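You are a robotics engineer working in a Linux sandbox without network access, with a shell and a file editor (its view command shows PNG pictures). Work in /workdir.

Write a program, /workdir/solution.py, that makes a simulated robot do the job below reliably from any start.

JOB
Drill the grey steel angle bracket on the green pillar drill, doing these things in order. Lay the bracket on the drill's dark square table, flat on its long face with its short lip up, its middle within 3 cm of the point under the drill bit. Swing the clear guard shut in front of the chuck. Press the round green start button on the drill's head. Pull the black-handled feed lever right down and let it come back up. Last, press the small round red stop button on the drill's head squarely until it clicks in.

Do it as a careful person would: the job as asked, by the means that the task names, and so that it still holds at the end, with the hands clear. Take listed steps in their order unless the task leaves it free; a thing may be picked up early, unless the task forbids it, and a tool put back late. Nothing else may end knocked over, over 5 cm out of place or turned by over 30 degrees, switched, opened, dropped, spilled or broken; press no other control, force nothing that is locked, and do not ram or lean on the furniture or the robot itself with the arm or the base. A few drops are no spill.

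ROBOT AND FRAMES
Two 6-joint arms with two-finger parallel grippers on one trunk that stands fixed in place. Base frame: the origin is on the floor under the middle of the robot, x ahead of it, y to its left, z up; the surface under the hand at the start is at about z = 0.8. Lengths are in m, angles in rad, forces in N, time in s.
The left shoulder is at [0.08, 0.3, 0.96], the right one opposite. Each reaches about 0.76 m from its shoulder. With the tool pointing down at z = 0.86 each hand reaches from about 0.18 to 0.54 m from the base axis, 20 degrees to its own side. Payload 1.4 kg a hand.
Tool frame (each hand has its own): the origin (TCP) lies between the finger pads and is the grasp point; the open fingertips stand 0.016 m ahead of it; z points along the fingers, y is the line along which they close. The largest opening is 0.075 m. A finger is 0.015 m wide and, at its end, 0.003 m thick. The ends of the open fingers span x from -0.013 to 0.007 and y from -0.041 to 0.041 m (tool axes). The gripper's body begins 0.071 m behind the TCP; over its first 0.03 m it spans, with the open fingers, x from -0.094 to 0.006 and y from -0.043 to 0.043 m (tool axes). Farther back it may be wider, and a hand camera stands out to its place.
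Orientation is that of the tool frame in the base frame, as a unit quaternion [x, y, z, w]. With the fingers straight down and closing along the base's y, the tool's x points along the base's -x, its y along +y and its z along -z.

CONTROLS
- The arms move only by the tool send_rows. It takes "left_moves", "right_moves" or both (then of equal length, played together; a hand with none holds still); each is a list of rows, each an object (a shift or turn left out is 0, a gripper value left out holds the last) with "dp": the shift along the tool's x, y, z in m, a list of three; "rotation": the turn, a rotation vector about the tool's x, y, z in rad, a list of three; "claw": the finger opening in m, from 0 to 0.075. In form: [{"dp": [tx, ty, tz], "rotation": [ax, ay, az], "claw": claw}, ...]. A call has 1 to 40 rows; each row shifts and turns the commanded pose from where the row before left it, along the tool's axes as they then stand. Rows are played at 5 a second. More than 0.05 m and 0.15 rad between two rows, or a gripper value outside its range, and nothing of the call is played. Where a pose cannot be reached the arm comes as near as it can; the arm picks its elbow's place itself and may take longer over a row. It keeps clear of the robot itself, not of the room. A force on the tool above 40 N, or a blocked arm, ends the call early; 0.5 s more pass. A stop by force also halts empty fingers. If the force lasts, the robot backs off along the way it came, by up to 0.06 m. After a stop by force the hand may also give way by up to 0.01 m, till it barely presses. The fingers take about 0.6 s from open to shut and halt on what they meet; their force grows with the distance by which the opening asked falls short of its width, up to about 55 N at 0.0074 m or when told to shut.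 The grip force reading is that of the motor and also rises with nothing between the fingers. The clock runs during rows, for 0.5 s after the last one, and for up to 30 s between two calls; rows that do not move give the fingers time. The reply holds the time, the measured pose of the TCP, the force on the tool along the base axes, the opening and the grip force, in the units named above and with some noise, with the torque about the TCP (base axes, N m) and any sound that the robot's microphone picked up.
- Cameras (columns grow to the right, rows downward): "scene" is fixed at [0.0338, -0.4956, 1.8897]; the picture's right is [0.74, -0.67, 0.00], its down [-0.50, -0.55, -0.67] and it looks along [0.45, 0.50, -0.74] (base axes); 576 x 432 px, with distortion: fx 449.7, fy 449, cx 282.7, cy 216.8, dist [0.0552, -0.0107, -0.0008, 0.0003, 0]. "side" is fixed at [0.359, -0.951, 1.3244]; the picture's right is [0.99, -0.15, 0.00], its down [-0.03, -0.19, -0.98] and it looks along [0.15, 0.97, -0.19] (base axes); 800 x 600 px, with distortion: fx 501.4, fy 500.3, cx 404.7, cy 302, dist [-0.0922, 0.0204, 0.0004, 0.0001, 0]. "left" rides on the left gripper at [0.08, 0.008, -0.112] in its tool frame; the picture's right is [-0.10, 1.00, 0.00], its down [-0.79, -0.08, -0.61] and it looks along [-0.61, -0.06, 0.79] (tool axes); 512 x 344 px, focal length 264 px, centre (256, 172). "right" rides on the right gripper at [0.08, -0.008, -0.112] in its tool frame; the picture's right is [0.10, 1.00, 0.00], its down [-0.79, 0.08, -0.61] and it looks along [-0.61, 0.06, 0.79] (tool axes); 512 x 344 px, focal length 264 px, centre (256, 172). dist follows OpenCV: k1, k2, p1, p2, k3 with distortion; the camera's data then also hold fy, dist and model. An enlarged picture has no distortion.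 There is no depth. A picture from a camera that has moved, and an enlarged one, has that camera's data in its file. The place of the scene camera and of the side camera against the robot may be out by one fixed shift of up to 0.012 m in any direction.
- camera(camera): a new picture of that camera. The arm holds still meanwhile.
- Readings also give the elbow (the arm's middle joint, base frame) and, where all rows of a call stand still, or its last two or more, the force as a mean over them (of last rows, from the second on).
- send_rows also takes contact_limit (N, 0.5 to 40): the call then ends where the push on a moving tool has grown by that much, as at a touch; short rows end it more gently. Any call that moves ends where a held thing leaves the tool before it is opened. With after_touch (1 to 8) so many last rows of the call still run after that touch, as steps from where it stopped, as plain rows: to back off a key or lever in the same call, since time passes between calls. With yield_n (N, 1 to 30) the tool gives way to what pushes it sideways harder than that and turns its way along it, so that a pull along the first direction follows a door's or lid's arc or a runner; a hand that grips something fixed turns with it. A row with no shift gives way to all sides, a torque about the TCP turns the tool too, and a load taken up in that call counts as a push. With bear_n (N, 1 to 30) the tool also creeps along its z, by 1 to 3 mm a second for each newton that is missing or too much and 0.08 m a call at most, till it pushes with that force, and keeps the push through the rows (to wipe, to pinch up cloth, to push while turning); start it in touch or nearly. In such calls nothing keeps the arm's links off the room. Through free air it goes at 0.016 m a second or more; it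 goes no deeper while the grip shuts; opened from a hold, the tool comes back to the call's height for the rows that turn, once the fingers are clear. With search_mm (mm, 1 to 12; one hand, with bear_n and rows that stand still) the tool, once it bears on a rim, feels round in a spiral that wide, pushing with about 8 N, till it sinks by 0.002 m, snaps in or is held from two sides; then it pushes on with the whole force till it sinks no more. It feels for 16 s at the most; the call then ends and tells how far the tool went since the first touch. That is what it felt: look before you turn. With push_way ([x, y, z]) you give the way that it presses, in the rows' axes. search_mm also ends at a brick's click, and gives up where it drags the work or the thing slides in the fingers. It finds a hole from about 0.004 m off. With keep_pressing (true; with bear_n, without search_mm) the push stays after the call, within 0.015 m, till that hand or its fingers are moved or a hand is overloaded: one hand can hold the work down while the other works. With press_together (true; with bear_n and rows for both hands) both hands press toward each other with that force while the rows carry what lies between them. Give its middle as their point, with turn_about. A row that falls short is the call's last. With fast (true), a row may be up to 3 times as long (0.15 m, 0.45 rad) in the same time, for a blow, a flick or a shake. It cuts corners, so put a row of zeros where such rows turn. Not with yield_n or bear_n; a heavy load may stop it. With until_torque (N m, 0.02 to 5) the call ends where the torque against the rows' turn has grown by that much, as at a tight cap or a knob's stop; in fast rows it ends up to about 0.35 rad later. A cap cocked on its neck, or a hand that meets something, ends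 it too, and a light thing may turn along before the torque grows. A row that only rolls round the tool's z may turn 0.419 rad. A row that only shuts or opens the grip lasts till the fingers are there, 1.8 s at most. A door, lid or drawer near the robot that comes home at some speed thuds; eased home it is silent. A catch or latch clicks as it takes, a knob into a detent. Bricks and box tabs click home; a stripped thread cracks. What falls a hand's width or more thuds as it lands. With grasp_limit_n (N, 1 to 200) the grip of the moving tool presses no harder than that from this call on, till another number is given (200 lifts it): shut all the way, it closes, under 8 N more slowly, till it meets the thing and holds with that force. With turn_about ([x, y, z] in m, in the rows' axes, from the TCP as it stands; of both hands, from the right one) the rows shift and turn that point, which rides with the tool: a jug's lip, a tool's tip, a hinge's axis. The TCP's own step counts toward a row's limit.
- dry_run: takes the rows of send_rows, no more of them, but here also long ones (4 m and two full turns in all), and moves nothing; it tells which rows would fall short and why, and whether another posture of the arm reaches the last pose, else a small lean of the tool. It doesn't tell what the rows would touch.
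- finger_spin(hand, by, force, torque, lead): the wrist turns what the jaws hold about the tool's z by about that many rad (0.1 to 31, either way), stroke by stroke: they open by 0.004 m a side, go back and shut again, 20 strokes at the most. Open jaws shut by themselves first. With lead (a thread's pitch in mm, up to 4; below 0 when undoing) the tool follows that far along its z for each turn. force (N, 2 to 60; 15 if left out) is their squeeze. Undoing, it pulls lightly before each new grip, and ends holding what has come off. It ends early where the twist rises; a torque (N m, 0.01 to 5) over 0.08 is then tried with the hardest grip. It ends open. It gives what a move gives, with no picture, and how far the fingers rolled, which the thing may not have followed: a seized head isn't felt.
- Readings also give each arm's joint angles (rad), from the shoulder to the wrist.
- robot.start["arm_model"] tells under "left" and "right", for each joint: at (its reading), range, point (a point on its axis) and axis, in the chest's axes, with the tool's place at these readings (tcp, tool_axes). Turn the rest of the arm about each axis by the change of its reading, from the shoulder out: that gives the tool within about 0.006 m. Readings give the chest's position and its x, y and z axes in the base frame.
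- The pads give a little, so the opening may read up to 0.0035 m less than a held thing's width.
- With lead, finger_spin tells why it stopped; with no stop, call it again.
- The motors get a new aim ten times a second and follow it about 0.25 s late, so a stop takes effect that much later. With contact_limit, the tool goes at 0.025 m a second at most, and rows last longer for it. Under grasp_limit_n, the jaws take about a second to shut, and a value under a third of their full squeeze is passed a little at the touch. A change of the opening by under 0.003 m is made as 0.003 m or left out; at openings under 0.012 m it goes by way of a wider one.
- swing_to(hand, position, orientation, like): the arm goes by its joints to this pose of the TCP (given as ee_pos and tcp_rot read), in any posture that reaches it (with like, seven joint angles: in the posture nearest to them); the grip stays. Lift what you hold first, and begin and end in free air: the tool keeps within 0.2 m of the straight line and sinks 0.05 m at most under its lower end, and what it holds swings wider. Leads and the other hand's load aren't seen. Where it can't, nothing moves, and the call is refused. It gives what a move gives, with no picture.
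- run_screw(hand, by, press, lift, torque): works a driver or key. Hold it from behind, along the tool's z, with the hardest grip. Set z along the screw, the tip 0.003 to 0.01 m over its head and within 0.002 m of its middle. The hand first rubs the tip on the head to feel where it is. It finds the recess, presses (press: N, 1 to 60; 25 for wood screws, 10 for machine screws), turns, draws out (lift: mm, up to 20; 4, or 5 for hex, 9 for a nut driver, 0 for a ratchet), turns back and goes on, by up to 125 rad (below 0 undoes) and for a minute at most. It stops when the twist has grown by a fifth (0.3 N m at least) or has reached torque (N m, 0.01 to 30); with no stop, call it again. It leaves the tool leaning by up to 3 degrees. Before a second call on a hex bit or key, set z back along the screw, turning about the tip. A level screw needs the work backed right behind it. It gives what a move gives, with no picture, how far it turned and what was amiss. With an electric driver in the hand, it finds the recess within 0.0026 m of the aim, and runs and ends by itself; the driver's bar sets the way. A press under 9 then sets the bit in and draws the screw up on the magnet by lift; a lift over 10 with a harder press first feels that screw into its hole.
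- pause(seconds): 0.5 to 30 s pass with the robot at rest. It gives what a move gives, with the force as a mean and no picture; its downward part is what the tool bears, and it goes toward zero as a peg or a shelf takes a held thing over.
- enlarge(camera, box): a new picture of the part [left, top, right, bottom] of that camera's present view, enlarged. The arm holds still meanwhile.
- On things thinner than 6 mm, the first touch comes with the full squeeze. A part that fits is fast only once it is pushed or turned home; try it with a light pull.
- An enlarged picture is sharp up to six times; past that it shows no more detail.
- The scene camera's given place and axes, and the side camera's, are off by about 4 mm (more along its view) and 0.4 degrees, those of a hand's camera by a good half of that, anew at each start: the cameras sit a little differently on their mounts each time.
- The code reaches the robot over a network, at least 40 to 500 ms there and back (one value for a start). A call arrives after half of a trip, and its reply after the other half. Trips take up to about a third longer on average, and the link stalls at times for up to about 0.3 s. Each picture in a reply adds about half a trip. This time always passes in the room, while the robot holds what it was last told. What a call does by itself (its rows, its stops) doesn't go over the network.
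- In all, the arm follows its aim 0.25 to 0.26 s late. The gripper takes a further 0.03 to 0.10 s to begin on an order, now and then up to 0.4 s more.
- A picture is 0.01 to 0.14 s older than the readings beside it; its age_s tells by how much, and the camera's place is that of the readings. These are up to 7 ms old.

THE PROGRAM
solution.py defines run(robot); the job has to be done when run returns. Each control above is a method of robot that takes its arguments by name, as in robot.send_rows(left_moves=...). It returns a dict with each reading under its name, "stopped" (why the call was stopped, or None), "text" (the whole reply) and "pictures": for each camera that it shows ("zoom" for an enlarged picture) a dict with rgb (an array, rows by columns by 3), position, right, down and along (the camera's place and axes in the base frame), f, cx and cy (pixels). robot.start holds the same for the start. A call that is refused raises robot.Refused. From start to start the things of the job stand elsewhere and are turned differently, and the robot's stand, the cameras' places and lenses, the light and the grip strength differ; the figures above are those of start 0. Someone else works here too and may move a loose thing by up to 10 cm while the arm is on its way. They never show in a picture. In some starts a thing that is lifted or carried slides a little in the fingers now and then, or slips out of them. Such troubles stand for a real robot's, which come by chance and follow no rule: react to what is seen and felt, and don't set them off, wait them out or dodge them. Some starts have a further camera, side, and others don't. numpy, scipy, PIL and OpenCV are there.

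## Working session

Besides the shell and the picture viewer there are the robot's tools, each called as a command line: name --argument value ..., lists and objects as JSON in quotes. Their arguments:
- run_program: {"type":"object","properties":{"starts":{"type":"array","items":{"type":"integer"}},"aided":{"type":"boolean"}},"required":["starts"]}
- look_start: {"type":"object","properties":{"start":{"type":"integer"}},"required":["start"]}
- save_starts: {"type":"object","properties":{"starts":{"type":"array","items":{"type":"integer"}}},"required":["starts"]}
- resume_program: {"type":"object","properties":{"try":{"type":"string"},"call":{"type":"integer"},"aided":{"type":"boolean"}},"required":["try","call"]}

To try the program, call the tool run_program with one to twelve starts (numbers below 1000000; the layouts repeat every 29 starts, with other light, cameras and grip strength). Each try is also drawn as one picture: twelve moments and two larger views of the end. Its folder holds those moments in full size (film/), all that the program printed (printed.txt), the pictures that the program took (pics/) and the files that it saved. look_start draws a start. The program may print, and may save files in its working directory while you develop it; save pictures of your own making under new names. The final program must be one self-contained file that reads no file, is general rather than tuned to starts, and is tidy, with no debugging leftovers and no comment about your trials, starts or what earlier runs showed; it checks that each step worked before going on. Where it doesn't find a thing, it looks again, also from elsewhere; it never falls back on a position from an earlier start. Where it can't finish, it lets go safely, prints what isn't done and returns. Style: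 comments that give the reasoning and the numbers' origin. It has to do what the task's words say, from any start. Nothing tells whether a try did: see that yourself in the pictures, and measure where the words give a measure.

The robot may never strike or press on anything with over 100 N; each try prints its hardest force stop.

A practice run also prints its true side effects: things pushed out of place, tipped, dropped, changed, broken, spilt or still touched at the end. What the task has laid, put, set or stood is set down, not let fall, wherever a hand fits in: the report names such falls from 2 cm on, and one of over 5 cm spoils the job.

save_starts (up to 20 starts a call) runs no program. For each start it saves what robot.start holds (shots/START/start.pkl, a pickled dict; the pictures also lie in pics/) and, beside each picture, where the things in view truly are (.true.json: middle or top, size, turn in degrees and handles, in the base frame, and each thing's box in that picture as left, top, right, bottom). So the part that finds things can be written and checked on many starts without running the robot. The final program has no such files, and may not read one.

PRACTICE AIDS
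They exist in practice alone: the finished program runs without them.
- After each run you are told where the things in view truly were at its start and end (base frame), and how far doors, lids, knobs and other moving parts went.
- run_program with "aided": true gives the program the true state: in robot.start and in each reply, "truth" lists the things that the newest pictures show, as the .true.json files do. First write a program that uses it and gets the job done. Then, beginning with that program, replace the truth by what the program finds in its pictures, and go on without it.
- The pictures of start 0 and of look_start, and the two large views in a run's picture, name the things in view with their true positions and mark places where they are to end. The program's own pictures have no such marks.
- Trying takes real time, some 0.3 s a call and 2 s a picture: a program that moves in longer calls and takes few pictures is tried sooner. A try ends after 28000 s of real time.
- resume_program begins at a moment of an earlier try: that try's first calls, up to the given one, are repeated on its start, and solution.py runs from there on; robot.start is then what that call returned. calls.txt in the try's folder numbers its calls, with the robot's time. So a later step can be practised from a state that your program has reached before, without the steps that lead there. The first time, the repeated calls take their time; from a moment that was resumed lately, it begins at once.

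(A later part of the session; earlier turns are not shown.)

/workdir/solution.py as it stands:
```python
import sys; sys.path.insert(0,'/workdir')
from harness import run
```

```bash
cd /workdir && ls && ls runs | tail -30 && wc -l parts/* && cat build.sh
```

```text
__pycache__
build.sh
bv.pkl
cal1.py
cal2.py
cl.py
cq.py
dev.py
e45.py
e46.py
e47.py
e48.py
e49.py
ed.py
fing.py
fit0.py
harness.py
herr.py
hv.pkl
keep
kin.py
lagdata.pkl
lg.sh
lib.py
meas.py
mont.py
mvs.py
par.pkl
parts
pics
pm.py
rp.py
rs.py
runs
shots
show.py
solution.py
start0
stiff.py
summ.py
t.py
t1.py
t10.py
t11.py
t12.py
t13.py
t14.py
t15.py
t16.py
t17.py
t18.py
t19.py
t2.py
t20.pkl
t20.py
t21.py
t22.py
t23.py
t24.py
t3.py
t4.py
t5.py
t6.py
t7.py
t8.py
t9.py
v
vp.py
vs.py
046_start2927
047_start2923
047_start2924
048_start2923
049_start2900
049_start2901
049_start2902
049_start2903
049_start2905
049_start2907
049_start2952
049_start2981
049_start3010
049_start3011
049_start3012
049_start3013
050_start2952
051_start2952
052_start271853
052_start34414
052_start379951
052_start657159
052_start684499
052_start727985
052_start779839
052_start781820
052_start817651
052_start837820
052_start885168
052_start886388
    7 parts/0_doc.txt
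   78 parts/a_geom.py
  146 parts/b_shapes.py
  104 parts/c_view.py
   62 parts/d_kin.py
  174 parts/e_belief.py
  234 parts/f_arm.py
  787 parts/g_job.py
 1592 total
#!/bin/sh
cd /workdir
if [ "$1" = dev ]; then printf "import sys; sys.path.insert(0,'/workdir')\nfrom harness import run\n" > solution.py
else cat parts/0_doc.txt parts/[a-g]_*.py > solution.py; python3 -c "import solution" && wc -l solution.py; fi
```

```bash
cd /workdir && cat runs/052_start727985/dev.txt | cut -c1-260 | head -220
```

```text
#6 t15 find_bracket 
#6 t15 finish 
   gauge #7 scene q0.95 [0. 0. 0.] [0. 0. 0.]
   spot False [0.72, 0.71, 0.71] (0.000 0.000 0.000 y0) true (-0.062 -0.267 -0.120 y0 t0)
#7 t15 finish 
   gauge #8 side q0.90 [0. 0. 0.] [0. 0. 0.]
   spot True [0.98, 0.97, 0.97] (-0.062 -0.265 -0.120 y-0) true (-0.062 -0.267 -0.120 y0 t0)
   gauge #10 right q0.98 [ 0.9 -1.8 -3.5] [-12.   4.  -4.]
   gauge #12 right q0.91 [-0.1 -0.4  0. ] [ 1. -1. -1.]
   spot True [0.98, 0.98, 0.98] (-0.124 -0.222 -0.119 y23) true (-0.124 -0.222 -0.120 y24 t0)
   gauge #14 right q0.87 [-0.1 -0.2 -0.1] [ 1. -2. -3.]
   spot True [0.95, 0.78] (-0.128 -0.221 -0.119 y24) true (-0.124 -0.222 -0.120 y24 t0)
#14 t38 carry ('right', 0, 50, 0) (-0.068 -0.035 0.000 y0)
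   place [0.97] (-0.128 -0.221 -0.119 y24) true (-0.124 -0.222 -0.120 y24 t0)
   ! 28 ['stopped in row 5 (right hand): the held thing left the tool; the commanded pose is now the measured one']
PRINT Trying again: the right hand was stopped: stopped in row 5 (right hand): the held thing left the tool; the commanded pose is now the measured one
#28 t57 recover 
#31 t62 find_bracket 
   gauge #33 right q0.96 [ 0.3 -0.1  0.2] [-2. -3. -0.]
   spot True [0.85, 0.85, 0.85] (-0.161 -0.216 -0.120 y36) true (-0.159 -0.216 -0.120 y36 t0)
   gauge #35 right q0.91 [-0.  -0.  -0.1] [ 2. -1. -4.]
   spot True [0.91, 0.76] (-0.165 -0.218 -0.119 y36) true (-0.159 -0.216 -0.120 y36 t0)
#35 t68 carry ('right', 0, 74, 0) (-0.008 0.000 0.000 y0)
   place [0.97] (-0.165 -0.218 -0.119 y36) true (-0.159 -0.216 -0.120 y36 t0)
   gauge #51 right q0.87 [-0.   0.4 -0.9] [ 2.  0. -1.]
   grip [1.0] (-0.064 -0.001 0.056 y-0) [ 0.8 -1.9 -0.5] moved [-0.  -0.4 -0. ] [ 0. -0.  2.] true (-0.060 0.000 0.055 y-1 t2)
#56 t103 set_down 
#62 t112 find_bracket 
   gauge #64 right q0.92 [ 0.5 -0.1  0.1] [-5.  0.  2.]
   spot True [1.0, 0.91] (-0.003 0.001 0.000 y-0) true (-0.003 0.001 0.000 y0 t0)
#64 t115 shut_guard 
   gauge #67 left q0.93 [-2.6  0.2  1.4] [-6.  3.  8.]
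   gauge #70 left q0.89 [0.5 0.3 0.2] [ 1. -3.  0.]
   guard True 90 true 90.0
   ! 84 ['heard: click']
   gauge #88 left q0.87 [-0.1 -0.1  0.1] [0. 3. 1.]
   guard True 0 true 0.0
#88 t159 find_bracket 
   gauge #91 right q0.91 [0.2 0.  0.2] [-2. -1. -1.]
   spot True [1.0, 0.91] (-0.003 0.001 0.000 y-0) true (-0.003 0.001 0.000 y0 t0)
#91 t169 switch 
   gauge #94 right q0.88 [ 0.1 -0.2  0.1] [ 1.  1. -2.]
   panel right False
   gauge #97 right q0.88 [-0.   0.  -0.3] [ 0. -0. -0.]
   ! 101 ['heard: click']
      push r [3. 0. 0.] [ 0.4 -1.2 -2. ] [0.3 0.1 0. ] F [-7.7, -3.5, -4.9]
      push r [5. 0. 0.] [ 0.7 -1.4 -2.1] [ 0.4  0.6 -0.5] F [-6.7, -1.1, -1.0]
   gauge #107 right q0.88 [-0.1 -0.2  0. ] [ 1.  1. -1.]
   panel right True
#107 t192 pull_lever 
   gauge #110 right q0.90 [-0.1 -0.1  0.1] [-1. -0. -0.]
   lever up True -0.0
   gauge #112 right q0.68 [-0. -0.  0.] [-0. -0. -1.]
    lev 4/4:2 8/8:2 12/12:3 17/16:3 21/21:3 25/25:3 29/29:4 33/32:4 36/36:4 40/40:5 44/44:5 49/49:6 53/53:6 57/56:6 61/61:7 65/65:7 70/69:7 75/75:7 79/79:7 80/80:8 83/83:9
   ! 142 ['stopped in row 4 (right hand): the force on the tool passed its limit at 40 N (the readings are from after the']
    lev 75/73:1 68/66:1 60/57:1 51/47:1 43/39:1 37/32:1 29/25:1 22/17:0 14/9:0
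PRINT Trying again: the lever did not come right down
#155 t256 recover 
#157 t259 pull_lever 
   gauge #160 right q0.86 [ 0.2  0.  -0.2] [ 0. -2. -1.]
   lever up True -0.0
   gauge #162 right q0.69 [-0.1  0.1  0.1] [-0.  2. -0.]
    lev 4/3:2 7/7:2 11/11:3 15/15:3 19/19:4 23/23:4 27/27:4 32/31:5 35/35:5 39/38:5 42/42:6 47/46:7 52/51:7 57/56:7 60/60:7 64/64:7 69/69:7 74/74:7 79/79:8 83/83:8 84/84:8 85/84:9 86/84:11 71/68:1 65/61:1 61/58:1 56/52:1 51/47:1 45/40:1 39/33:1 31/26:0 22/16:0
   gauge #207 right q0.84 [ 0.1  0.  -0.1] [ 1. -1.  1.]
   lever up True -0.0
#207 t327 switch 
   gauge #211 left q0.87 [ 0.1 -0.5 -0.2] [ 3. -2. -2.]
   panel left True
   gauge #214 left q0.85 [-0.  -0.1 -0.1] [-0. -1. -0.]
   creep l #219 [ 2.1 -1.3 -4. ] [0.1 0.2 0.6] trim [-0.7 -1.2  1.4 -1.6  0.5  0.6]
   ! 220 ['heard: click']
      push l [3. 0. 0.] [-0.3  5.6  6.7] [-0.7 -0.9 -0.6] F [2.5, -4.7, 4.5]
      push l [5. 0. 0.] [1.  6.1 6.3] [-0.7 -0.6 -0.6] F [-8.2, 3.4, -3.7]
   gauge #226 left q0.91 [ 0. -0. -0.] [ 1. -2. -1.]
   panel left False
#226 t358 finish 
PRINT The bracket is drilled and the drill is stopped.
calls 228 t 364.1 cpu 28
```

```bash
cd /workdir && cat parts/0_doc.txt parts/f_arm.py
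```

```text
"""Drill the angle bracket on the pillar drill.

The program carries a model of the drill and of the bracket and fits their edges in its pictures.
That tells where the things stand, and also where the hands truly are. It then lays the bracket
under the bit, shuts the guard, starts the drill, pulls the feed lever and stops the drill,
and checks each step by sight, sound or feel before it goes on.
"""

# ---------------------------------------------------------------- moving the arms

def box_round(points, by):
    return np.min(points, 0) - by, np.max(points, 0) + by


def box_distances(points, boxes):
    """From each box (rows) to each point (columns); below 0 inside."""
    outside = np.maximum(boxes[:, None, 0] - points, points - boxes[:, None, 1])
    return length(np.maximum(outside, 0)) + np.minimum(outside.max(2), 0)


CLAMPS = [((x - .013, -.143, BENCH_Z), (x + .013, .143, -.095)) for x in (-.107, .212)]
FIXTURES = [box[:2] for box in (TABLE, FENCE, FOOT, HEAD, COVER)] + CLAMPS + [
    ((BENCH_FRONT - .01, -2, -1), (.5, 2, BENCH_Z)),                    # bench
    ((.135, -.035, BENCH_Z), (.205, .035, .25)),                        # column
    ((-.020, -.020, .123), (.020, .020, .25)),                          # chuck
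    ((-.010, -.010, .075), (.010, .010, .125)),                         # bit
    ((-.100, -2, BENCH_Z), (.5, -.53, .15)),                            # the neighbouring workplaces
    ((-.130, .40, BENCH_Z), (.5, 2, 0))]
BUTTON_BOXES = [box_round([*BUTTONS, LAMP], np.array([0, .011, .011]))]
LEVER_BOXES = [box_round([on_lever(r)], .014) for r in np.arange(.03, .2, .02)]


def guard_boxes(opened):
    pane = [(.07, along) for along in np.arange(0, .11, .02)] + [(.02, 0), (.045, 0)]
    knob = [on_guard(out, .091, .18, opened) for out in (.07, .095)]
    posts = [[on_guard(*spot, z, opened) for z in (.10, .21)] for spot in pane]
    return [box_round(post, .008) for post in posts] + [box_round(knob, .009)]


def gripper_balls(opening):
    """The gripper as balls (tool x, y, z, radius), from the robot's description and its own pictures."""
    balls = [(.087, 0, -.122, .021), (.045, 0, -.125, .01), (-.044, 0, -.115, .042), (-.044, 0, -.16, .04)]
    balls += [(x, y, z, .008) for x in (-.088, -.044, 0) for y in (-.037, 0, .037) for z in (-.066, -.092)]
    for side, z in itertools.product((-1, 1), np.arange(.015, -.07, -.016)):
        thick = np.interp(z, (-.055, -.014, .016), (.024, .008, .002))
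        far = np.interp(z, (-.06, .012), (-.06, -.008))
        section = (.005, thick), (far / 2, .7 * thick), (far, 0)
        balls += [(x, side * (opening / 2 + out), z, .002) for x, out in section]
    return np.array(balls)


# The rest of the arm as balls, each on the frame of a joint: forearm, wrist, wrist motor.
ARM_BALLS = [(2, (-.06, 0, z), .045) for z in (.04, .11, .18)] + [(3, (0, 0, 0), .045), (3, (-.085, 0, .074), .034)]


class Arm:
    """Moves one hand to true poses in the drill's frame, though its joints are soft and stick."""

    def __init__(self, job, hand):
        self.job, self.hand = job, hand
        self.command = read_pose(job.robot.start, hand)     # rows are steps from this pose
        self.command_sure = False
        self.width = job.robot.start[hand + "_gripper_width"]
        self.posture = job.robot.start[hand + "_joint angles"]
        self.trim = np.zeros(6)                             # what friction and sag take off the joints
        self.heard = ""
        self.resting = False

    @property
    def belief(self):
        return self.job.belief

    @property
    def pose(self):
        return self.belief.tool(self.hand)

    @property
    def loaded(self):
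        return self.belief.holder == self.hand

    def heading(self, point):
        """The yaw in which the arm reaches out to a point."""
        way = point - apply(self.belief.base(self.hand), SHOULDER[self.hand])
        return np.degrees(np.arctan2(way[1], way[0]))

    # -- what can be reached

    def clearance(self, joints, balls, boxes):
        poses = self.belief.links(self.hand, joints)
        centres = np.vstack([apply(poses[-1], balls[:, :3])] + [apply(poses[k], at) for k, at, _ in ARM_BALLS])
        return (box_distances(centres, boxes) - np.r_[balls[:, 3], [r for *_, r in ARM_BALLS]]).min()

    def ease(self, poses, balls, boxes, wanted=.008):
        """0 or less where a pose is out of reach or hits a box; 1 with 0.2 rad and the wanted clearance to spare."""
        least = 1
        for pose in poses:
            joints = self.belief.joints_for(self.hand, pose)
            least = min(least, room(joints) / .2)
            if least > 0:
                least = min(least, self.clearance(joints, balls, boxes) / wanted)
            if least <= 0:
                break
        return least

    def route(self, goal):
        """Joint waypoints to a pose: straight if that is clear, else drawn back, up or aside at both ends."""
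        balls, boxes = gripper_balls(self.width), self.job.obstacles()
        if self.loaded:
            corners = apply(inverse(self.pose) @ self.belief.bracket(), BRACKET_CORNERS)
            balls = np.vstack([balls, np.column_stack([corners, np.full(len(corners), .004)])])
        ends = [self.belief.joints[self.hand], self.belief.joints_for(self.hand, goal)]
        near = [self.clearance(end, balls, boxes) - .003 for end in ends]

        def clear(a, b, widening):
            # Under way the hand trails by 2 cm or so; only near the ends may it come as close as they do.
            for joints in np.linspace(a, b, 3 + int(length(b - a) / .06)):
                need = min(.025, *(gap + widening * length(joints - end) for gap, end in zip(near, ends)))
                if self.clearance(joints, balls, boxes) < need:
                    return False
            return True

        def ways_out(end, widening, asides):
            pose = self.belief.links(self.hand, end)[-1]
            vias = [within_reach(self.belief.joints_for(self.hand, shifted(pose, by)))
                    for by in itertools.product((0, -.04, -.09, -.15), asides, (0, .04, .09, .15, .22))]
            return [end] + [via for via in vias[1:] if clear(end, via, widening)]

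        for widening, asides in itertools.product((.04, 0), ((0,), (0, .06, -.06))):
            if clear(*ends, widening):
                return ends[1:]
            pairs = itertools.product(*(ways_out(end, widening, asides) for end in ends))
            for a, b in sorted(pairs, key=lambda vias: length(np.diff([ends[0], *vias, ends[1]], axis=0)).sum()):
                if clear(a, b, widening):
                    return [a, b, ends[1]]
        raise Trouble("no free way for the %s hand" % self.hand)

    # -- sending

    def take_in(self, reply):
        self.belief.note(self.hand, read_pose(reply, self.hand))
        self.width = reply[self.hand + "_gripper_width"]
        self.posture = reply[self.hand + "_joint angles"]
        self.heard += str(reply.get("heard", ""))
        if reply["stopped"]:
            # A stop leaves the command about where the hand stands.
            self.command, self.command_sure = read_pose(reply, self.hand), False
            self.trim = np.zeros(6)
            raise Trouble("the %s hand was stopped: %s" % (self.hand, reply["stopped"]))
        if "out of reach" in reply["text"]:
            # The robot then keeps the place, and takes the turn that it has got to for its command.
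            self.command, self.command_sure = frame(self.command[:3, 3], read_pose(reply, self.hand)[:3, :3]), False

    def play(self, rows, **options):
        for first in range(0, len(rows), 40):
            self.take_in(self.job.robot.send_rows(**{self.hand + "_moves": rows[first:first + 40]}, **options))

    def rows_to(self, joints, step, force=(0, 0, 0), share=1):
        """Rows of step metres that lead the command to a posture, offset so as to exert a force.

        A held bracket's weight is borne by the given share.
        """
        wrench = np.r_[force, 0., 0, 0]
        if self.loaded:
            lever = apply(self.belief.bracket(), BRACKET_BALANCE) - self.pose[:3, 3]
            wrench += share * BRACKET_WEIGHT * np.r_[Z, np.cross(lever, Z)]
        wrench = (wrench.reshape(2, 3) @ self.belief.drill()[:3, :3].T).ravel()
        goal = within_reach(joints + self.trim + wrench @ jacobian(self.hand, joints) / STIFFNESS)
        here = joints_for(self.hand, self.command)
        rates = [jacobian(self.hand, q) @ (goal - here) for q in (here, goal)]
        count = 1 + int(max(max(length(rate[:3]), .3 * length(rate[3:])) for rate in rates) / step)
        rows = []
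        for between in np.linspace(here, goal, count + 1)[1:]:
            pose = forward(self.hand, between)
            twist = twist_of(inverse(self.command) @ pose)
            rows.append({"dp": twist[3:].tolist(), "rotation": twist[:3].tolist()})
            self.command, self.resting = pose, False
        return rows

    def grip(self, opening, limit=200):
        # Under a limit the fingers shut slowly.
        self.play([{"claw": opening}] + [{}] * (1 if limit == 200 else 8), grasp_limit_n=limit)

    def move(self, pose, step=.008, **load):
        self.play(self.rows_to(self.belief.joints_for(self.hand, pose), step, **load) + [{}])

    def tug(self, pose, force, squeeze):
        """Pull what is gripped toward a pose.

        A call that ends with the hand some 9 cm behind its command counts as blocked, and that is only
        about 10 N on these soft joints. So whatever is over 5 N is let off again within the call.
        """
        joints = self.belief.joints_for(self.hand, pose)
        rows = self.rows_to(joints, .03, force)
        if length(force) > 5:
            rows += [{}] * 2 + self.rows_to(joints, .03, 5 * force / length(force)) + [{}]
        self.play(rows, grasp_limit_n=squeeze)

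    def travel(self, goal):
        """A long move through free air."""
        self.trim = np.zeros(6)
        step = .02 if self.loaded else .028
        self.play([row for joints in self.route(goal) for row in self.rows_to(joints, step)] + [{}])
        self.confirm_command()

    def correct(self, pose):
        """Add what the joints fell short to the trim; over 0.08 rad it would be a contact, not friction."""
        short = within_reach(self.belief.joints_for(self.hand, pose)) - self.belief.joints[self.hand]
        self.trim = np.clip(self.trim + .85 * short, -.08, .08)

    def miss(self, pose):
        return length((self.pose - pose)[:3, 3])

    def creep(self, goal, within=.002, slack=.008):
        """Go straight to a pose in legs of 15 mm, correcting after each, and settle there, or within the slack."""
        start = self.pose
        gap = twist_of(inverse(start) @ goal)
        legs = 1 + int(max(length(gap[3:]), .15 * length(gap[:3])) / .015)
        for leg in range(1, legs + 4):
            pose = blend(start, goal, min(leg / legs, 1))
            self.move(pose)
            if leg >= legs and self.miss(goal) < within:
                return
            self.correct(pose)
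        if self.miss(goal) > within + slack:
            raise Trouble("something is in the way of the %s hand" % self.hand)

    def rest(self):
        """Park high and to the side, clear of the drill and of the other arm's work."""
        if not self.resting:
            place = SHOULDER[self.hand] * (1, 1.4, 1) + (.27, 0, .14)
            self.travel(inverse(self.belief.drill()) @ frame(place, aim(0, 60)))
            self.resting = True

    def confirm_command(self):
        """Rows only tell steps. After a stop, a swing to the pose already held makes the command known again."""
        if not self.command_sure:
            quaternion = Rotation.from_matrix(self.command[:3, :3]).as_quat()
            self.take_in(self.job.robot.swing_to(hand=self.hand, position=self.command[:3, 3].tolist(),
                                                 orientation=quaternion.tolist(), like=list(self.posture)))
            self.command_sure = True
```

```bash
cd /workdir && sed -n 1,400p parts/g_job.py
```

```text
# ---------------------------------------------------------------- the job

JAWS = .036             # opening round the 8 mm lip: 14 mm of play a side
TIP = np.array([.004, 0, .016])     # the foremost spot of the shut fingers, in the tool's frame

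# The fence stands 30 mm behind the bit and the bracket is 25 mm from middle to side,
# so aiming 8 mm short of the bit leaves 13 mm to the fence and 22 mm to the task's limit.
GOALS = [flat(-.008, 0, 0, yaw) for yaw in (0, 180)]
# The hand's camera forbids fingers flatter than 50 degrees on the bench, and the drill's head
# forbids steeper ones under the bit. So the bracket is mostly set down at the table's front
# and taken anew, and where no arm reaches both it and the table, on the bench before that.
TABLE_STOPS = [flat(x, y, 0, yaw + half) for half in (0, 180) for yaw in (0, 20, -20, 40)
               for y in (0, -.035) for x in (-.058, -.068)]
BENCH_STOPS = [flat(x, y, BENCH_Z, yaw) for x, y in ((-.10, -.27), (-.17, -.23), (-.19, -.14), (-.19, 0))
               for yaw in (0, 30, -30, 180)]


def surface_at(x, y):
    """The levels at which a bracket could lie with its middle there."""
    levels = [high[2] for low, high, _ in (TABLE, FOOT) if low[0] < x < high[0] and low[1] < y < high[1]]
    return levels or [BENCH_Z]


def on_table(pose):
    return pose[2, 3] > -.01


def could_lie(pose):
    """On the drill itself the bracket is not sought behind the fence, among the column's grey parts."""
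    return pose[2, 3] < BENCH_Z + .02 or pose[0, 3] < .03


def grasp(bracket, end, pitch, short):
    """The tool's pose on the lip, from either end and that far short of its middle, the tips 2 mm above the flange."""
    axes = aim(end, pitch)
    return bracket @ frame((short if end else -short, LIP_Y, .010 - (axes @ (.007, 0, .017))[2]), axes)


def hover(pose):
    """Where the hand stands before and after it works at a pose: off the lip's end and a bit higher."""
    return shifted(backed(pose, .055), .015 * Z)


def touching(point, axes):
    return frame(point - axes @ TIP, axes)


def pushed(start, spot, way):
    """The bracket's poses, 1 cm of the fingertip's way apart, as it is pushed at a spot (in its own axes)."""
    # Its middle stays 3 cm or more from the table's edges and 5 cm from the bench's, and it is not sent
    # away from the robot where the reach is nearly at an end. If it lies beyond that, it must not get worse.
    if on_table(start):
        blocks, low, high = [FENCE[:2]], (-.07, -.06), (0, .06)
    else:
        blocks, low, high = [FOOT[:2], *CLAMPS], (BENCH_FRONT + .05, -.45), (.03, .33)
    low, high = np.minimum(low, start[:2, 3] - .001), np.maximum(high, start[:2, 3] + .001)
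    rim = [(x, y, 0) for x in (-.025, -.012, 0, .012, .025) for y in np.linspace(-.045, .045, 7)]

    def gap(pose):
        return box_distances(apply(pose, rim)[:, :2], np.array(blocks)[:, :, :2]).min()

    # Behind a far face the finger bears on the edge with about the bracket's own weight,
    # which draws the middle of the friction halfway to it.
    middle = (BRACKET_BALANCE + spot) / 2 if start[0, :3] @ way < -.5 else BRACKET_BALANCE
    lever = (spot - middle) * (1, 1, 0)
    spin = np.cross(lever, way) / FRICTION_RADIUS ** 2
    twist = np.r_[spin, way] * .005 / length(way + np.cross(spin, lever))
    step = frame(middle) @ nudge(twist) @ frame(-middle)
    poses, least = [start], min(gap(start), 0) - 1e-4
    while len(poses) <= 14:
        pose = poses[-1] @ step
        if gap(pose) < least:
            # Against a block it is shoved aside, unless it runs into it head on.
            out = max((X, -X, Y, -Y), key=lambda out: gap(shifted(pose, .005 * out)))
            pose = shifted(pose, (least - gap(pose)) * out)
            if out @ pose[:3, :3] @ way < -.5:
                break
        if (pose[:2, 3] < low).any() or (pose[:2, 3] > high).any():
            break
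        poses.append(pose)
    return poses[::2]


def astray(pose):
    """How far a bracket is from the good places on its level, counting a wrong turn as up to 5 cm."""
    away = min(length((pose - stop)[:2, 3]) for stop in (TABLE_STOPS if on_table(pose) else BENCH_STOPS))
    return away + .05 * abs(np.sin(np.radians(yaw_of(pose) - 15)))


def looks_like_steel(view, pose, share=.8):
    """Whether a bracket's flange at this pose in the camera's axes is grey, and brighter than the ground round it.

    In log red the steel stands out from the bench by 0.9 and from the drill's table by 0.5. Where the
    light glances off the table, part of that is nearly as bright, so the ground's darker quarter counts.
    """
    flange, ground = (view.colours(spots[view.shows(spots)])
                      for spots in (apply(pose, FLANGE_SPOTS), apply(pose, GROUND_SPOTS)))
    return (len(flange) > 6 and len(ground) > 1 and is_grey(flange).mean() > share
            and np.median(flange[:, 0]) - np.percentile(ground[:, 0], 25) > .25)


class Job:
    def __init__(self, robot):
        self.robot = robot
        self.belief = Belief(robot.start)
        self.arms = {hand: Arm(self, hand) for hand in HANDS}
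        self.fixed_cameras = [camera for camera in ("scene", "side") if camera in robot.start["pictures"]]
        self.guard = 90             # degrees open, until it has been seen
        self.bracket_known = False
        self.gauged = set()         # hands whose camera has seen the drill
        self.missed_at = None       # where the bracket was last looked for in vain
        self.known_holds = {}
        self.pressed = False        # whether the button pressed last was the green one
        self.started = False        # whether the green one was pressed at all

    def obstacles(self, but=None):
        """Boxes round everything near the drill but the thing that is to be touched."""
        things = {"guard": guard_boxes(self.guard), "lever": LEVER_BOXES, "buttons": BUTTON_BOXES}
        if self.bracket_known and not self.belief.holder:
            things["bracket"] = [box_round(apply(self.belief.bracket(), BRACKET_CORNERS), 0)]
        return np.array(FIXTURES + [box for name in things if name != but for box in things[name]])

    def use(self, hand):
        for other in HANDS:
            if other != hand:
                self.arms[other].rest()
        return self.arms[hand]

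    # -- looking

    def attempt(self, view, shape, where, least, prepare=None, loose=False):
        """Fit a shape on a copy of the belief; give the share of edges found and the copy, if that is enough."""
        trial = copy.deepcopy(self.belief)
        if prepare:
            prepare(trial)
        share = trial.fit(view, shape, where, loose)
        return (share, trial) if share >= least else (0, None)

    def adopt(self, *attempts):
        _, trial = max(attempts, key=lambda item: item[0], default=(0, None))
        self.belief = trial or self.belief
        return trial is not None

    def hand_view(self, hand):
        view = View(hand, self.robot.camera(camera=hand)["pictures"][hand])
        self.belief.note(hand, view.pose @ inverse(self.belief.mounts[hand]))
        for body in gripper_bodies(self.arms[hand].width):
            view.block(apply(inverse(self.belief.eye(view)) @ self.belief.tool(hand), body))
        return view

    def fixed_view(self, camera, point, radius):
        """An enlarged picture round a point, or None where the camera doesn't cover it."""
        whole = View(camera, self.robot.start["pictures"][camera])
        point = apply(inverse(self.belief.eye(whole)), point)
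        half = radius * whole.focal / point[2] * np.array([4 / 3, 1])
        size = np.array(whole.free.shape[::-1])
        if not whole.shows(point) or (2 * half >= size).any():
            return None
        corner = np.clip(whole.pixels(point) - half, 0, size - 2 * half)
        box = np.r_[corner, corner + 2 * half].astype(int).tolist()
        return View(camera, self.robot.enlarge(camera=camera, box=box)["pictures"]["zoom"])

    def gauge(self, view):
        """Correct the camera's pose by the drill. Chance finds a third of its edges, a true fit over half."""
        return self.adopt(self.attempt(view, DRILL, lambda belief: np.eye(4), .5))

    def viewpoint(self, arm, point, distances, pitches, wanted=.03):
        """The first of the easiest poses from which a point shows just ahead of the fingertips, or None."""
        balls, boxes = gripper_balls(arm.width), self.obstacles()
        best = 0, None
        for distance, pitch, swing in itertools.product(distances, pitches, (.5, 0, 1)):
            axes = aim(swing * arm.heading(point), pitch)
            # The fingers leave free what lies within 30 degrees of the tool's axis, seen from the camera.
            eye = point - distance * axes @ about(Y, -20) @ Z
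            pose = frame(eye - axes @ self.belief.mounts[arm.hand][:3, 3], axes)
            if not DRILL.hides(point[None], eye)[0]:
                best = max(best, (arm.ease([pose], balls, boxes, wanted), pose), key=lambda item: item[0])
            if best[0] == 1:
                break
        return best[1]

    def look(self, hand, point, distances, pitches, wanted=.03):
        """Bring a hand's camera to bear on a point. Give the picture, or None where the arm can't."""
        pose = self.viewpoint(self.arms[hand], np.array(point), distances, pitches, wanted)
        if pose is None:
            return None
        self.use(hand).travel(pose)
        view = self.hand_view(hand)
        if self.gauge(view):
            self.gauged.add(hand)
        return view

    def calibrate(self, hand):
        """Before an arm first works near anything, it looks at the drill's table from a safe way off."""
        for point in ((-.08, 0, .002), (-.10, .06, .002), (-.10, -.06, .002)):
            if hand not in self.gauged:
                self.look(hand, point, (.36, .42, .31), (35, 45, 25, 55), wanted=.07)
        if hand not in self.gauged:
            raise Trouble("the %s hand's camera does not make out the drill" % hand)

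    def find_drill(self):
        start = self.robot.start
        for hand, arm in self.arms.items():
            view = View(hand, start["pictures"][hand])
            self.adopt(self.attempt(view, fingers(arm.width), lambda belief: belief.tool(hand), .7))
        places = [flat(x, y, 0, yaw) for x in np.arange(-.2, .21, .1) for y in np.arange(-.4, .41, .1)
                  for yaw in range(-30, 31, 6)]

        def search(view):
            return self.adopt(*(self.attempt(view, DRILL, lambda belief: np.eye(4), .62, lambda b: b.put_drill(pose))
                                for pose in self.belief.scan(view, DRILL, places, .048, .008)[:5]))

        found = any(search(View(camera, start["pictures"][camera])) for camera in self.fixed_cameras)
        for arm in self.arms.values():
            # Straight up first: what stands on the bench round the hands is not known.
            arm.move(shifted(arm.pose, .12 * Z), step=.028)
            arm.rest()
        if not found and not any(search(View(camera, self.robot.camera(camera=camera)["pictures"][camera]))
                                 for camera in self.fixed_cameras):
            raise Trouble("the drill is not to be seen")

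    def bracket_attempt(self, view, pose):
        def prepare(belief):
            belief.put_bracket(pose, .008)
            if view.camera in HANDS:
                # The bracket tells better than the drill's edges how far the hand is from it.
                belief.loosen(Belief.SHIFT[view.camera], [.002] * 3)

        share, trial = self.attempt(view, BRACKET, Belief.bracket, .72, prepare, loose=True)
        if trial and could_lie(trial.bracket()) and looks_like_steel(view, inverse(trial.eye(view)) @ trial.bracket()):
            return share, trial
        return 0, None

    def spot_bracket(self, view):
        """Find the bracket in a picture: where it is thought to be, else wherever something grey shows."""
        def both_ways(pose):
            # Turned end for end it still fits up to 0.9 of its outline, so the two have to compete.
            return [self.bracket_attempt(view, pose @ flat(0, 0, 0, yaw)) for yaw in (0, 180)]

        if view is None:
            return False
        attempts = both_ways(self.lying()) if self.bracket_known else []
        best = max((share for share, _ in attempts), default=0)
        if best < .88:
            eye = self.belief.eye(view)
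            spots = np.array([(x, y, z + .008) for x in np.arange(BENCH_FRONT, .25, .03)
                              for y in np.arange(-.47, .3, .03) for z in surface_at(x, y)])
            seen = apply(inverse(eye), spots)
            spots = spots[view.shows(seen) & is_grey(view.colours(seen)) & ~DRILL.hides(spots, eye[:3, 3])]
            if best:
                # A middling fit may be that of a bracket a little way off.
                spots = spots[length(spots - self.lying()[:3, 3]) < .07]
            places = [flat(x, y, z - .008, yaw) for x, y, z in spots for yaw in range(0, 360, 12)]
            poses = self.belief.scan(view, BRACKET, list(filter(could_lie, places)), .016, .004)
            for pose in [pose for pose in poses[:200] if looks_like_steel(view, inverse(eye) @ pose, .6)][:5]:
                attempts += both_ways(pose)
        found = self.adopt(*attempts)
        self.bracket_known |= found
        return found

    def lying(self):
        """The bracket's pose, taken as flat on the nearest level."""
        pose = self.belief.bracket()
        level = min((BENCH_Z, FOOT[1][2], 0), key=lambda z: abs(z - pose[2, 3]))
        return flat(*pose[:2, 3], level, yaw_of(pose))

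    def find_bracket(self):
        """Look where the bracket was last, then with the fixed cameras, then from over each part of the bench."""
        def by_hand(spot):
            point = np.add(spot, .01 * Z)
            aside = {hand: abs(arm.heading(point)) > 50 for hand, arm in self.arms.items()}
            for hand in sorted(HANDS, key=lambda hand: (hand not in self.gauged, aside[hand])):
                self.calibrate(hand)
                view = self.look(hand, point, (.36, .3, .44), (30, 20, 42, 52), wanted=.05)
                if view:
                    return self.spot_bracket(view)
            return False

        def by_fixed(camera):
            self.finish()
            view = self.fixed_view(camera, (0, -.15, -.06), .33)
            # From so far off other grey things may fit, so its word does not outweigh a miss from near by.
            return view and self.gauge(view) and self.spot_bracket(view) and not self.missed_here()

        spots = [(-.06, -.25, BENCH_Z), (-.19, -.25, BENCH_Z), (-.18, -.05, BENCH_Z), (-.05, 0, 0),
                 (.08, -.3, BENCH_Z), (-.15, -.38, BENCH_Z), (-.15, .2, BENCH_Z)]
        if not (self.bracket_known and by_hand(self.lying()[:3, 3])
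                or any(by_fixed(camera) for camera in self.fixed_cameras) or any(by_hand(spot) for spot in spots)):
            self.bracket_known = False
            raise Trouble("the bracket is not to be seen lying flat")

    def look_closely(self, hand):
        """A last look from just over the bracket. False if the plan has to be made anew."""
        if hand not in self.gauged:
            # The arm's true reach is only known from now on; it may differ by 2 cm.
            self.calibrate(hand)
            return False
        before = self.lying()
        view = self.look(hand, before[:3, 3] + .02 * Z, (.21, .25, .3), (45, 35, 52, 25, 60), wanted=.025)
        if not self.spot_bracket(view):
            self.missed()
        return self.moved(before) < .02

    def moved(self, before):
        return length(apply(before, BRACKET_CORNERS) - apply(self.lying(), BRACKET_CORNERS)).max()

    def check_place(self, hand):
        """With the fingers just off the bracket, make sure that no one has moved it meanwhile."""
        if not self.adopt(self.attempt(self.hand_view(hand), BRACKET, Belief.bracket, .72)):
            self.missed()

    def missed_here(self):
        return self.missed_at is not None and self.moved(self.missed_at) < .012

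    def missed(self):
        """Have the bracket sought anew, unless that has just found it here again: then it merely shows badly."""
        if not self.missed_here():
            self.missed_at = self.lying()
            raise Trouble("the bracket seems to have been moved")

    # -- the bracket

    def holds(self, bracket):
        """The ease of each way (hand, end, pitch, short) in which the lip of a bracket lying there can be held."""
        key = bracket.round(4).tobytes()
        if key not in self.known_holds:
            balls, boxes = gripper_balls(JAWS), self.obstacles(but="bracket")
            ways = self.known_holds[key] = {}
            # Under the open guard only the lip's near end can be reached. Held there the bracket may droop,
            # which does no harm just above the table; still, that is the last choice.
            manners = [(pitch, 0) for pitch in (46, 50, 38, 25, 10, 58, 66, 74, 82)]
            manners += [(pitch, short) for short in (.015, .029) for pitch in (66, 74, 82) if on_table(bracket)]
            for hand, end, (pitch, short) in itertools.product(HANDS, (0, 180), manners):
                pose = grasp(bracket, end, pitch, short)
                ease = self.arms[hand].ease([pose, hover(pose), shifted(pose, .012 * Z)], balls, boxes)
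                if ease > .25:
                    ways[hand, end, pitch, short] = .25 - short if short else ease
        return self.known_holds[key]

    def best_carry(self, start, stops, legs):
        """The easiest (ease, way, target) that begins a passage to a goal by way of stops, in that many legs."""
        best = 0, None, None
        here = self.holds(start)
        for target in stops[legs - 1] if here else ():
            there = self.holds(target)
            ease, way = max(((min(here[way], there[way]), way) for way in here if way in there),
                            key=lambda item: item[0], default=(0, None))
            if ease > best[0] and legs > 1:
                ease = min(ease, max(self.best_carry(target, stops, fewer)[0] for fewer in range(1, legs)))
            if ease > best[0]:
                best = ease, way, target
            if best[0] == 1:
                break
        return best

    def plan_carry(self, start):
        """The next carry toward the goal. Each further leg has to be paid for with more ease."""
        stops = [GOALS, TABLE_STOPS, BENCH_STOPS]
        best = 0, None, None
        for legs in (1, 2) if on_table(start) else (1, 2, 3):
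            ease, way, target = self.best_carry(start, stops, legs)
            if ease > best[0]:
                best = ease, way, target
            if best[0] > .5:
                break
        return best

    def push_poses(self, spot, normal, slide, least):
        """A hand and its poses that push the bracket through a slide with over the least ease, or None.

        Pressing on top and dragging would only skid, so the tip goes down beside a face. Behind a
        far face, the slanting finger bears on its upper edge, which holds as well.
        """
        balls, boxes = gripper_balls(0), self.obstacles(but="bracket")
        balls[:, 2] = np.minimum(balls[:, 2], .007)     # the very tip is to touch the bench
        # The tip comes down 9 mm off the face, and its middle stays 4 mm off it.
        path = [apply(slide[0], spot - .009 * normal)] + [apply(pose, spot - .004 * normal) for pose in slide[1:]]
        if on_table(slide[0]) and not all(0 in surface_at(x, y) for x, y, _ in path):
            return None
        lip = np.array([BRACKET.boxes[1][:2]])
        for pitch, roll, hand in itertools.product((44, 36, 50, 56, 61), (0, 45, -45, 90, -90), HANDS):
            arm = self.arms[hand]
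            axes = aim(arm.heading(path[0]), pitch, roll)
            ends = [touching(point + .002 * Z, axes) for point in (path[0], path[-1], path[0] + .02 * Z)]
            if arm.ease(ends, balls, boxes, wanted=.004) > least:
                off_lip = box_distances(apply(inverse(slide[0]) @ ends[0], balls[:, :3]), lip) - balls[:, 3]
                if off_lip.min() > .003:
                    return hand, [touching(point + .002 * Z, axes) for point in path]
        return None

    def plan_push(self, start):
        """The first of a short series of pushes after which the bracket is easy to pick up (best-first search)."""
        def pushes_from(pose, done, least):
            for push in PUSH_SPOTS:
                slide = pushed(pose, *push)
                if len(slide) > 2 and self.push_poses(*push, slide[:3], least):
                    # One more push has to gain 2 cm to be worth while.
                    yield from ((astray(slide[count - 1]) + .02 * len(done), done, push, slide[:count])
                                for count in range(3, len(slide) + 1))
```

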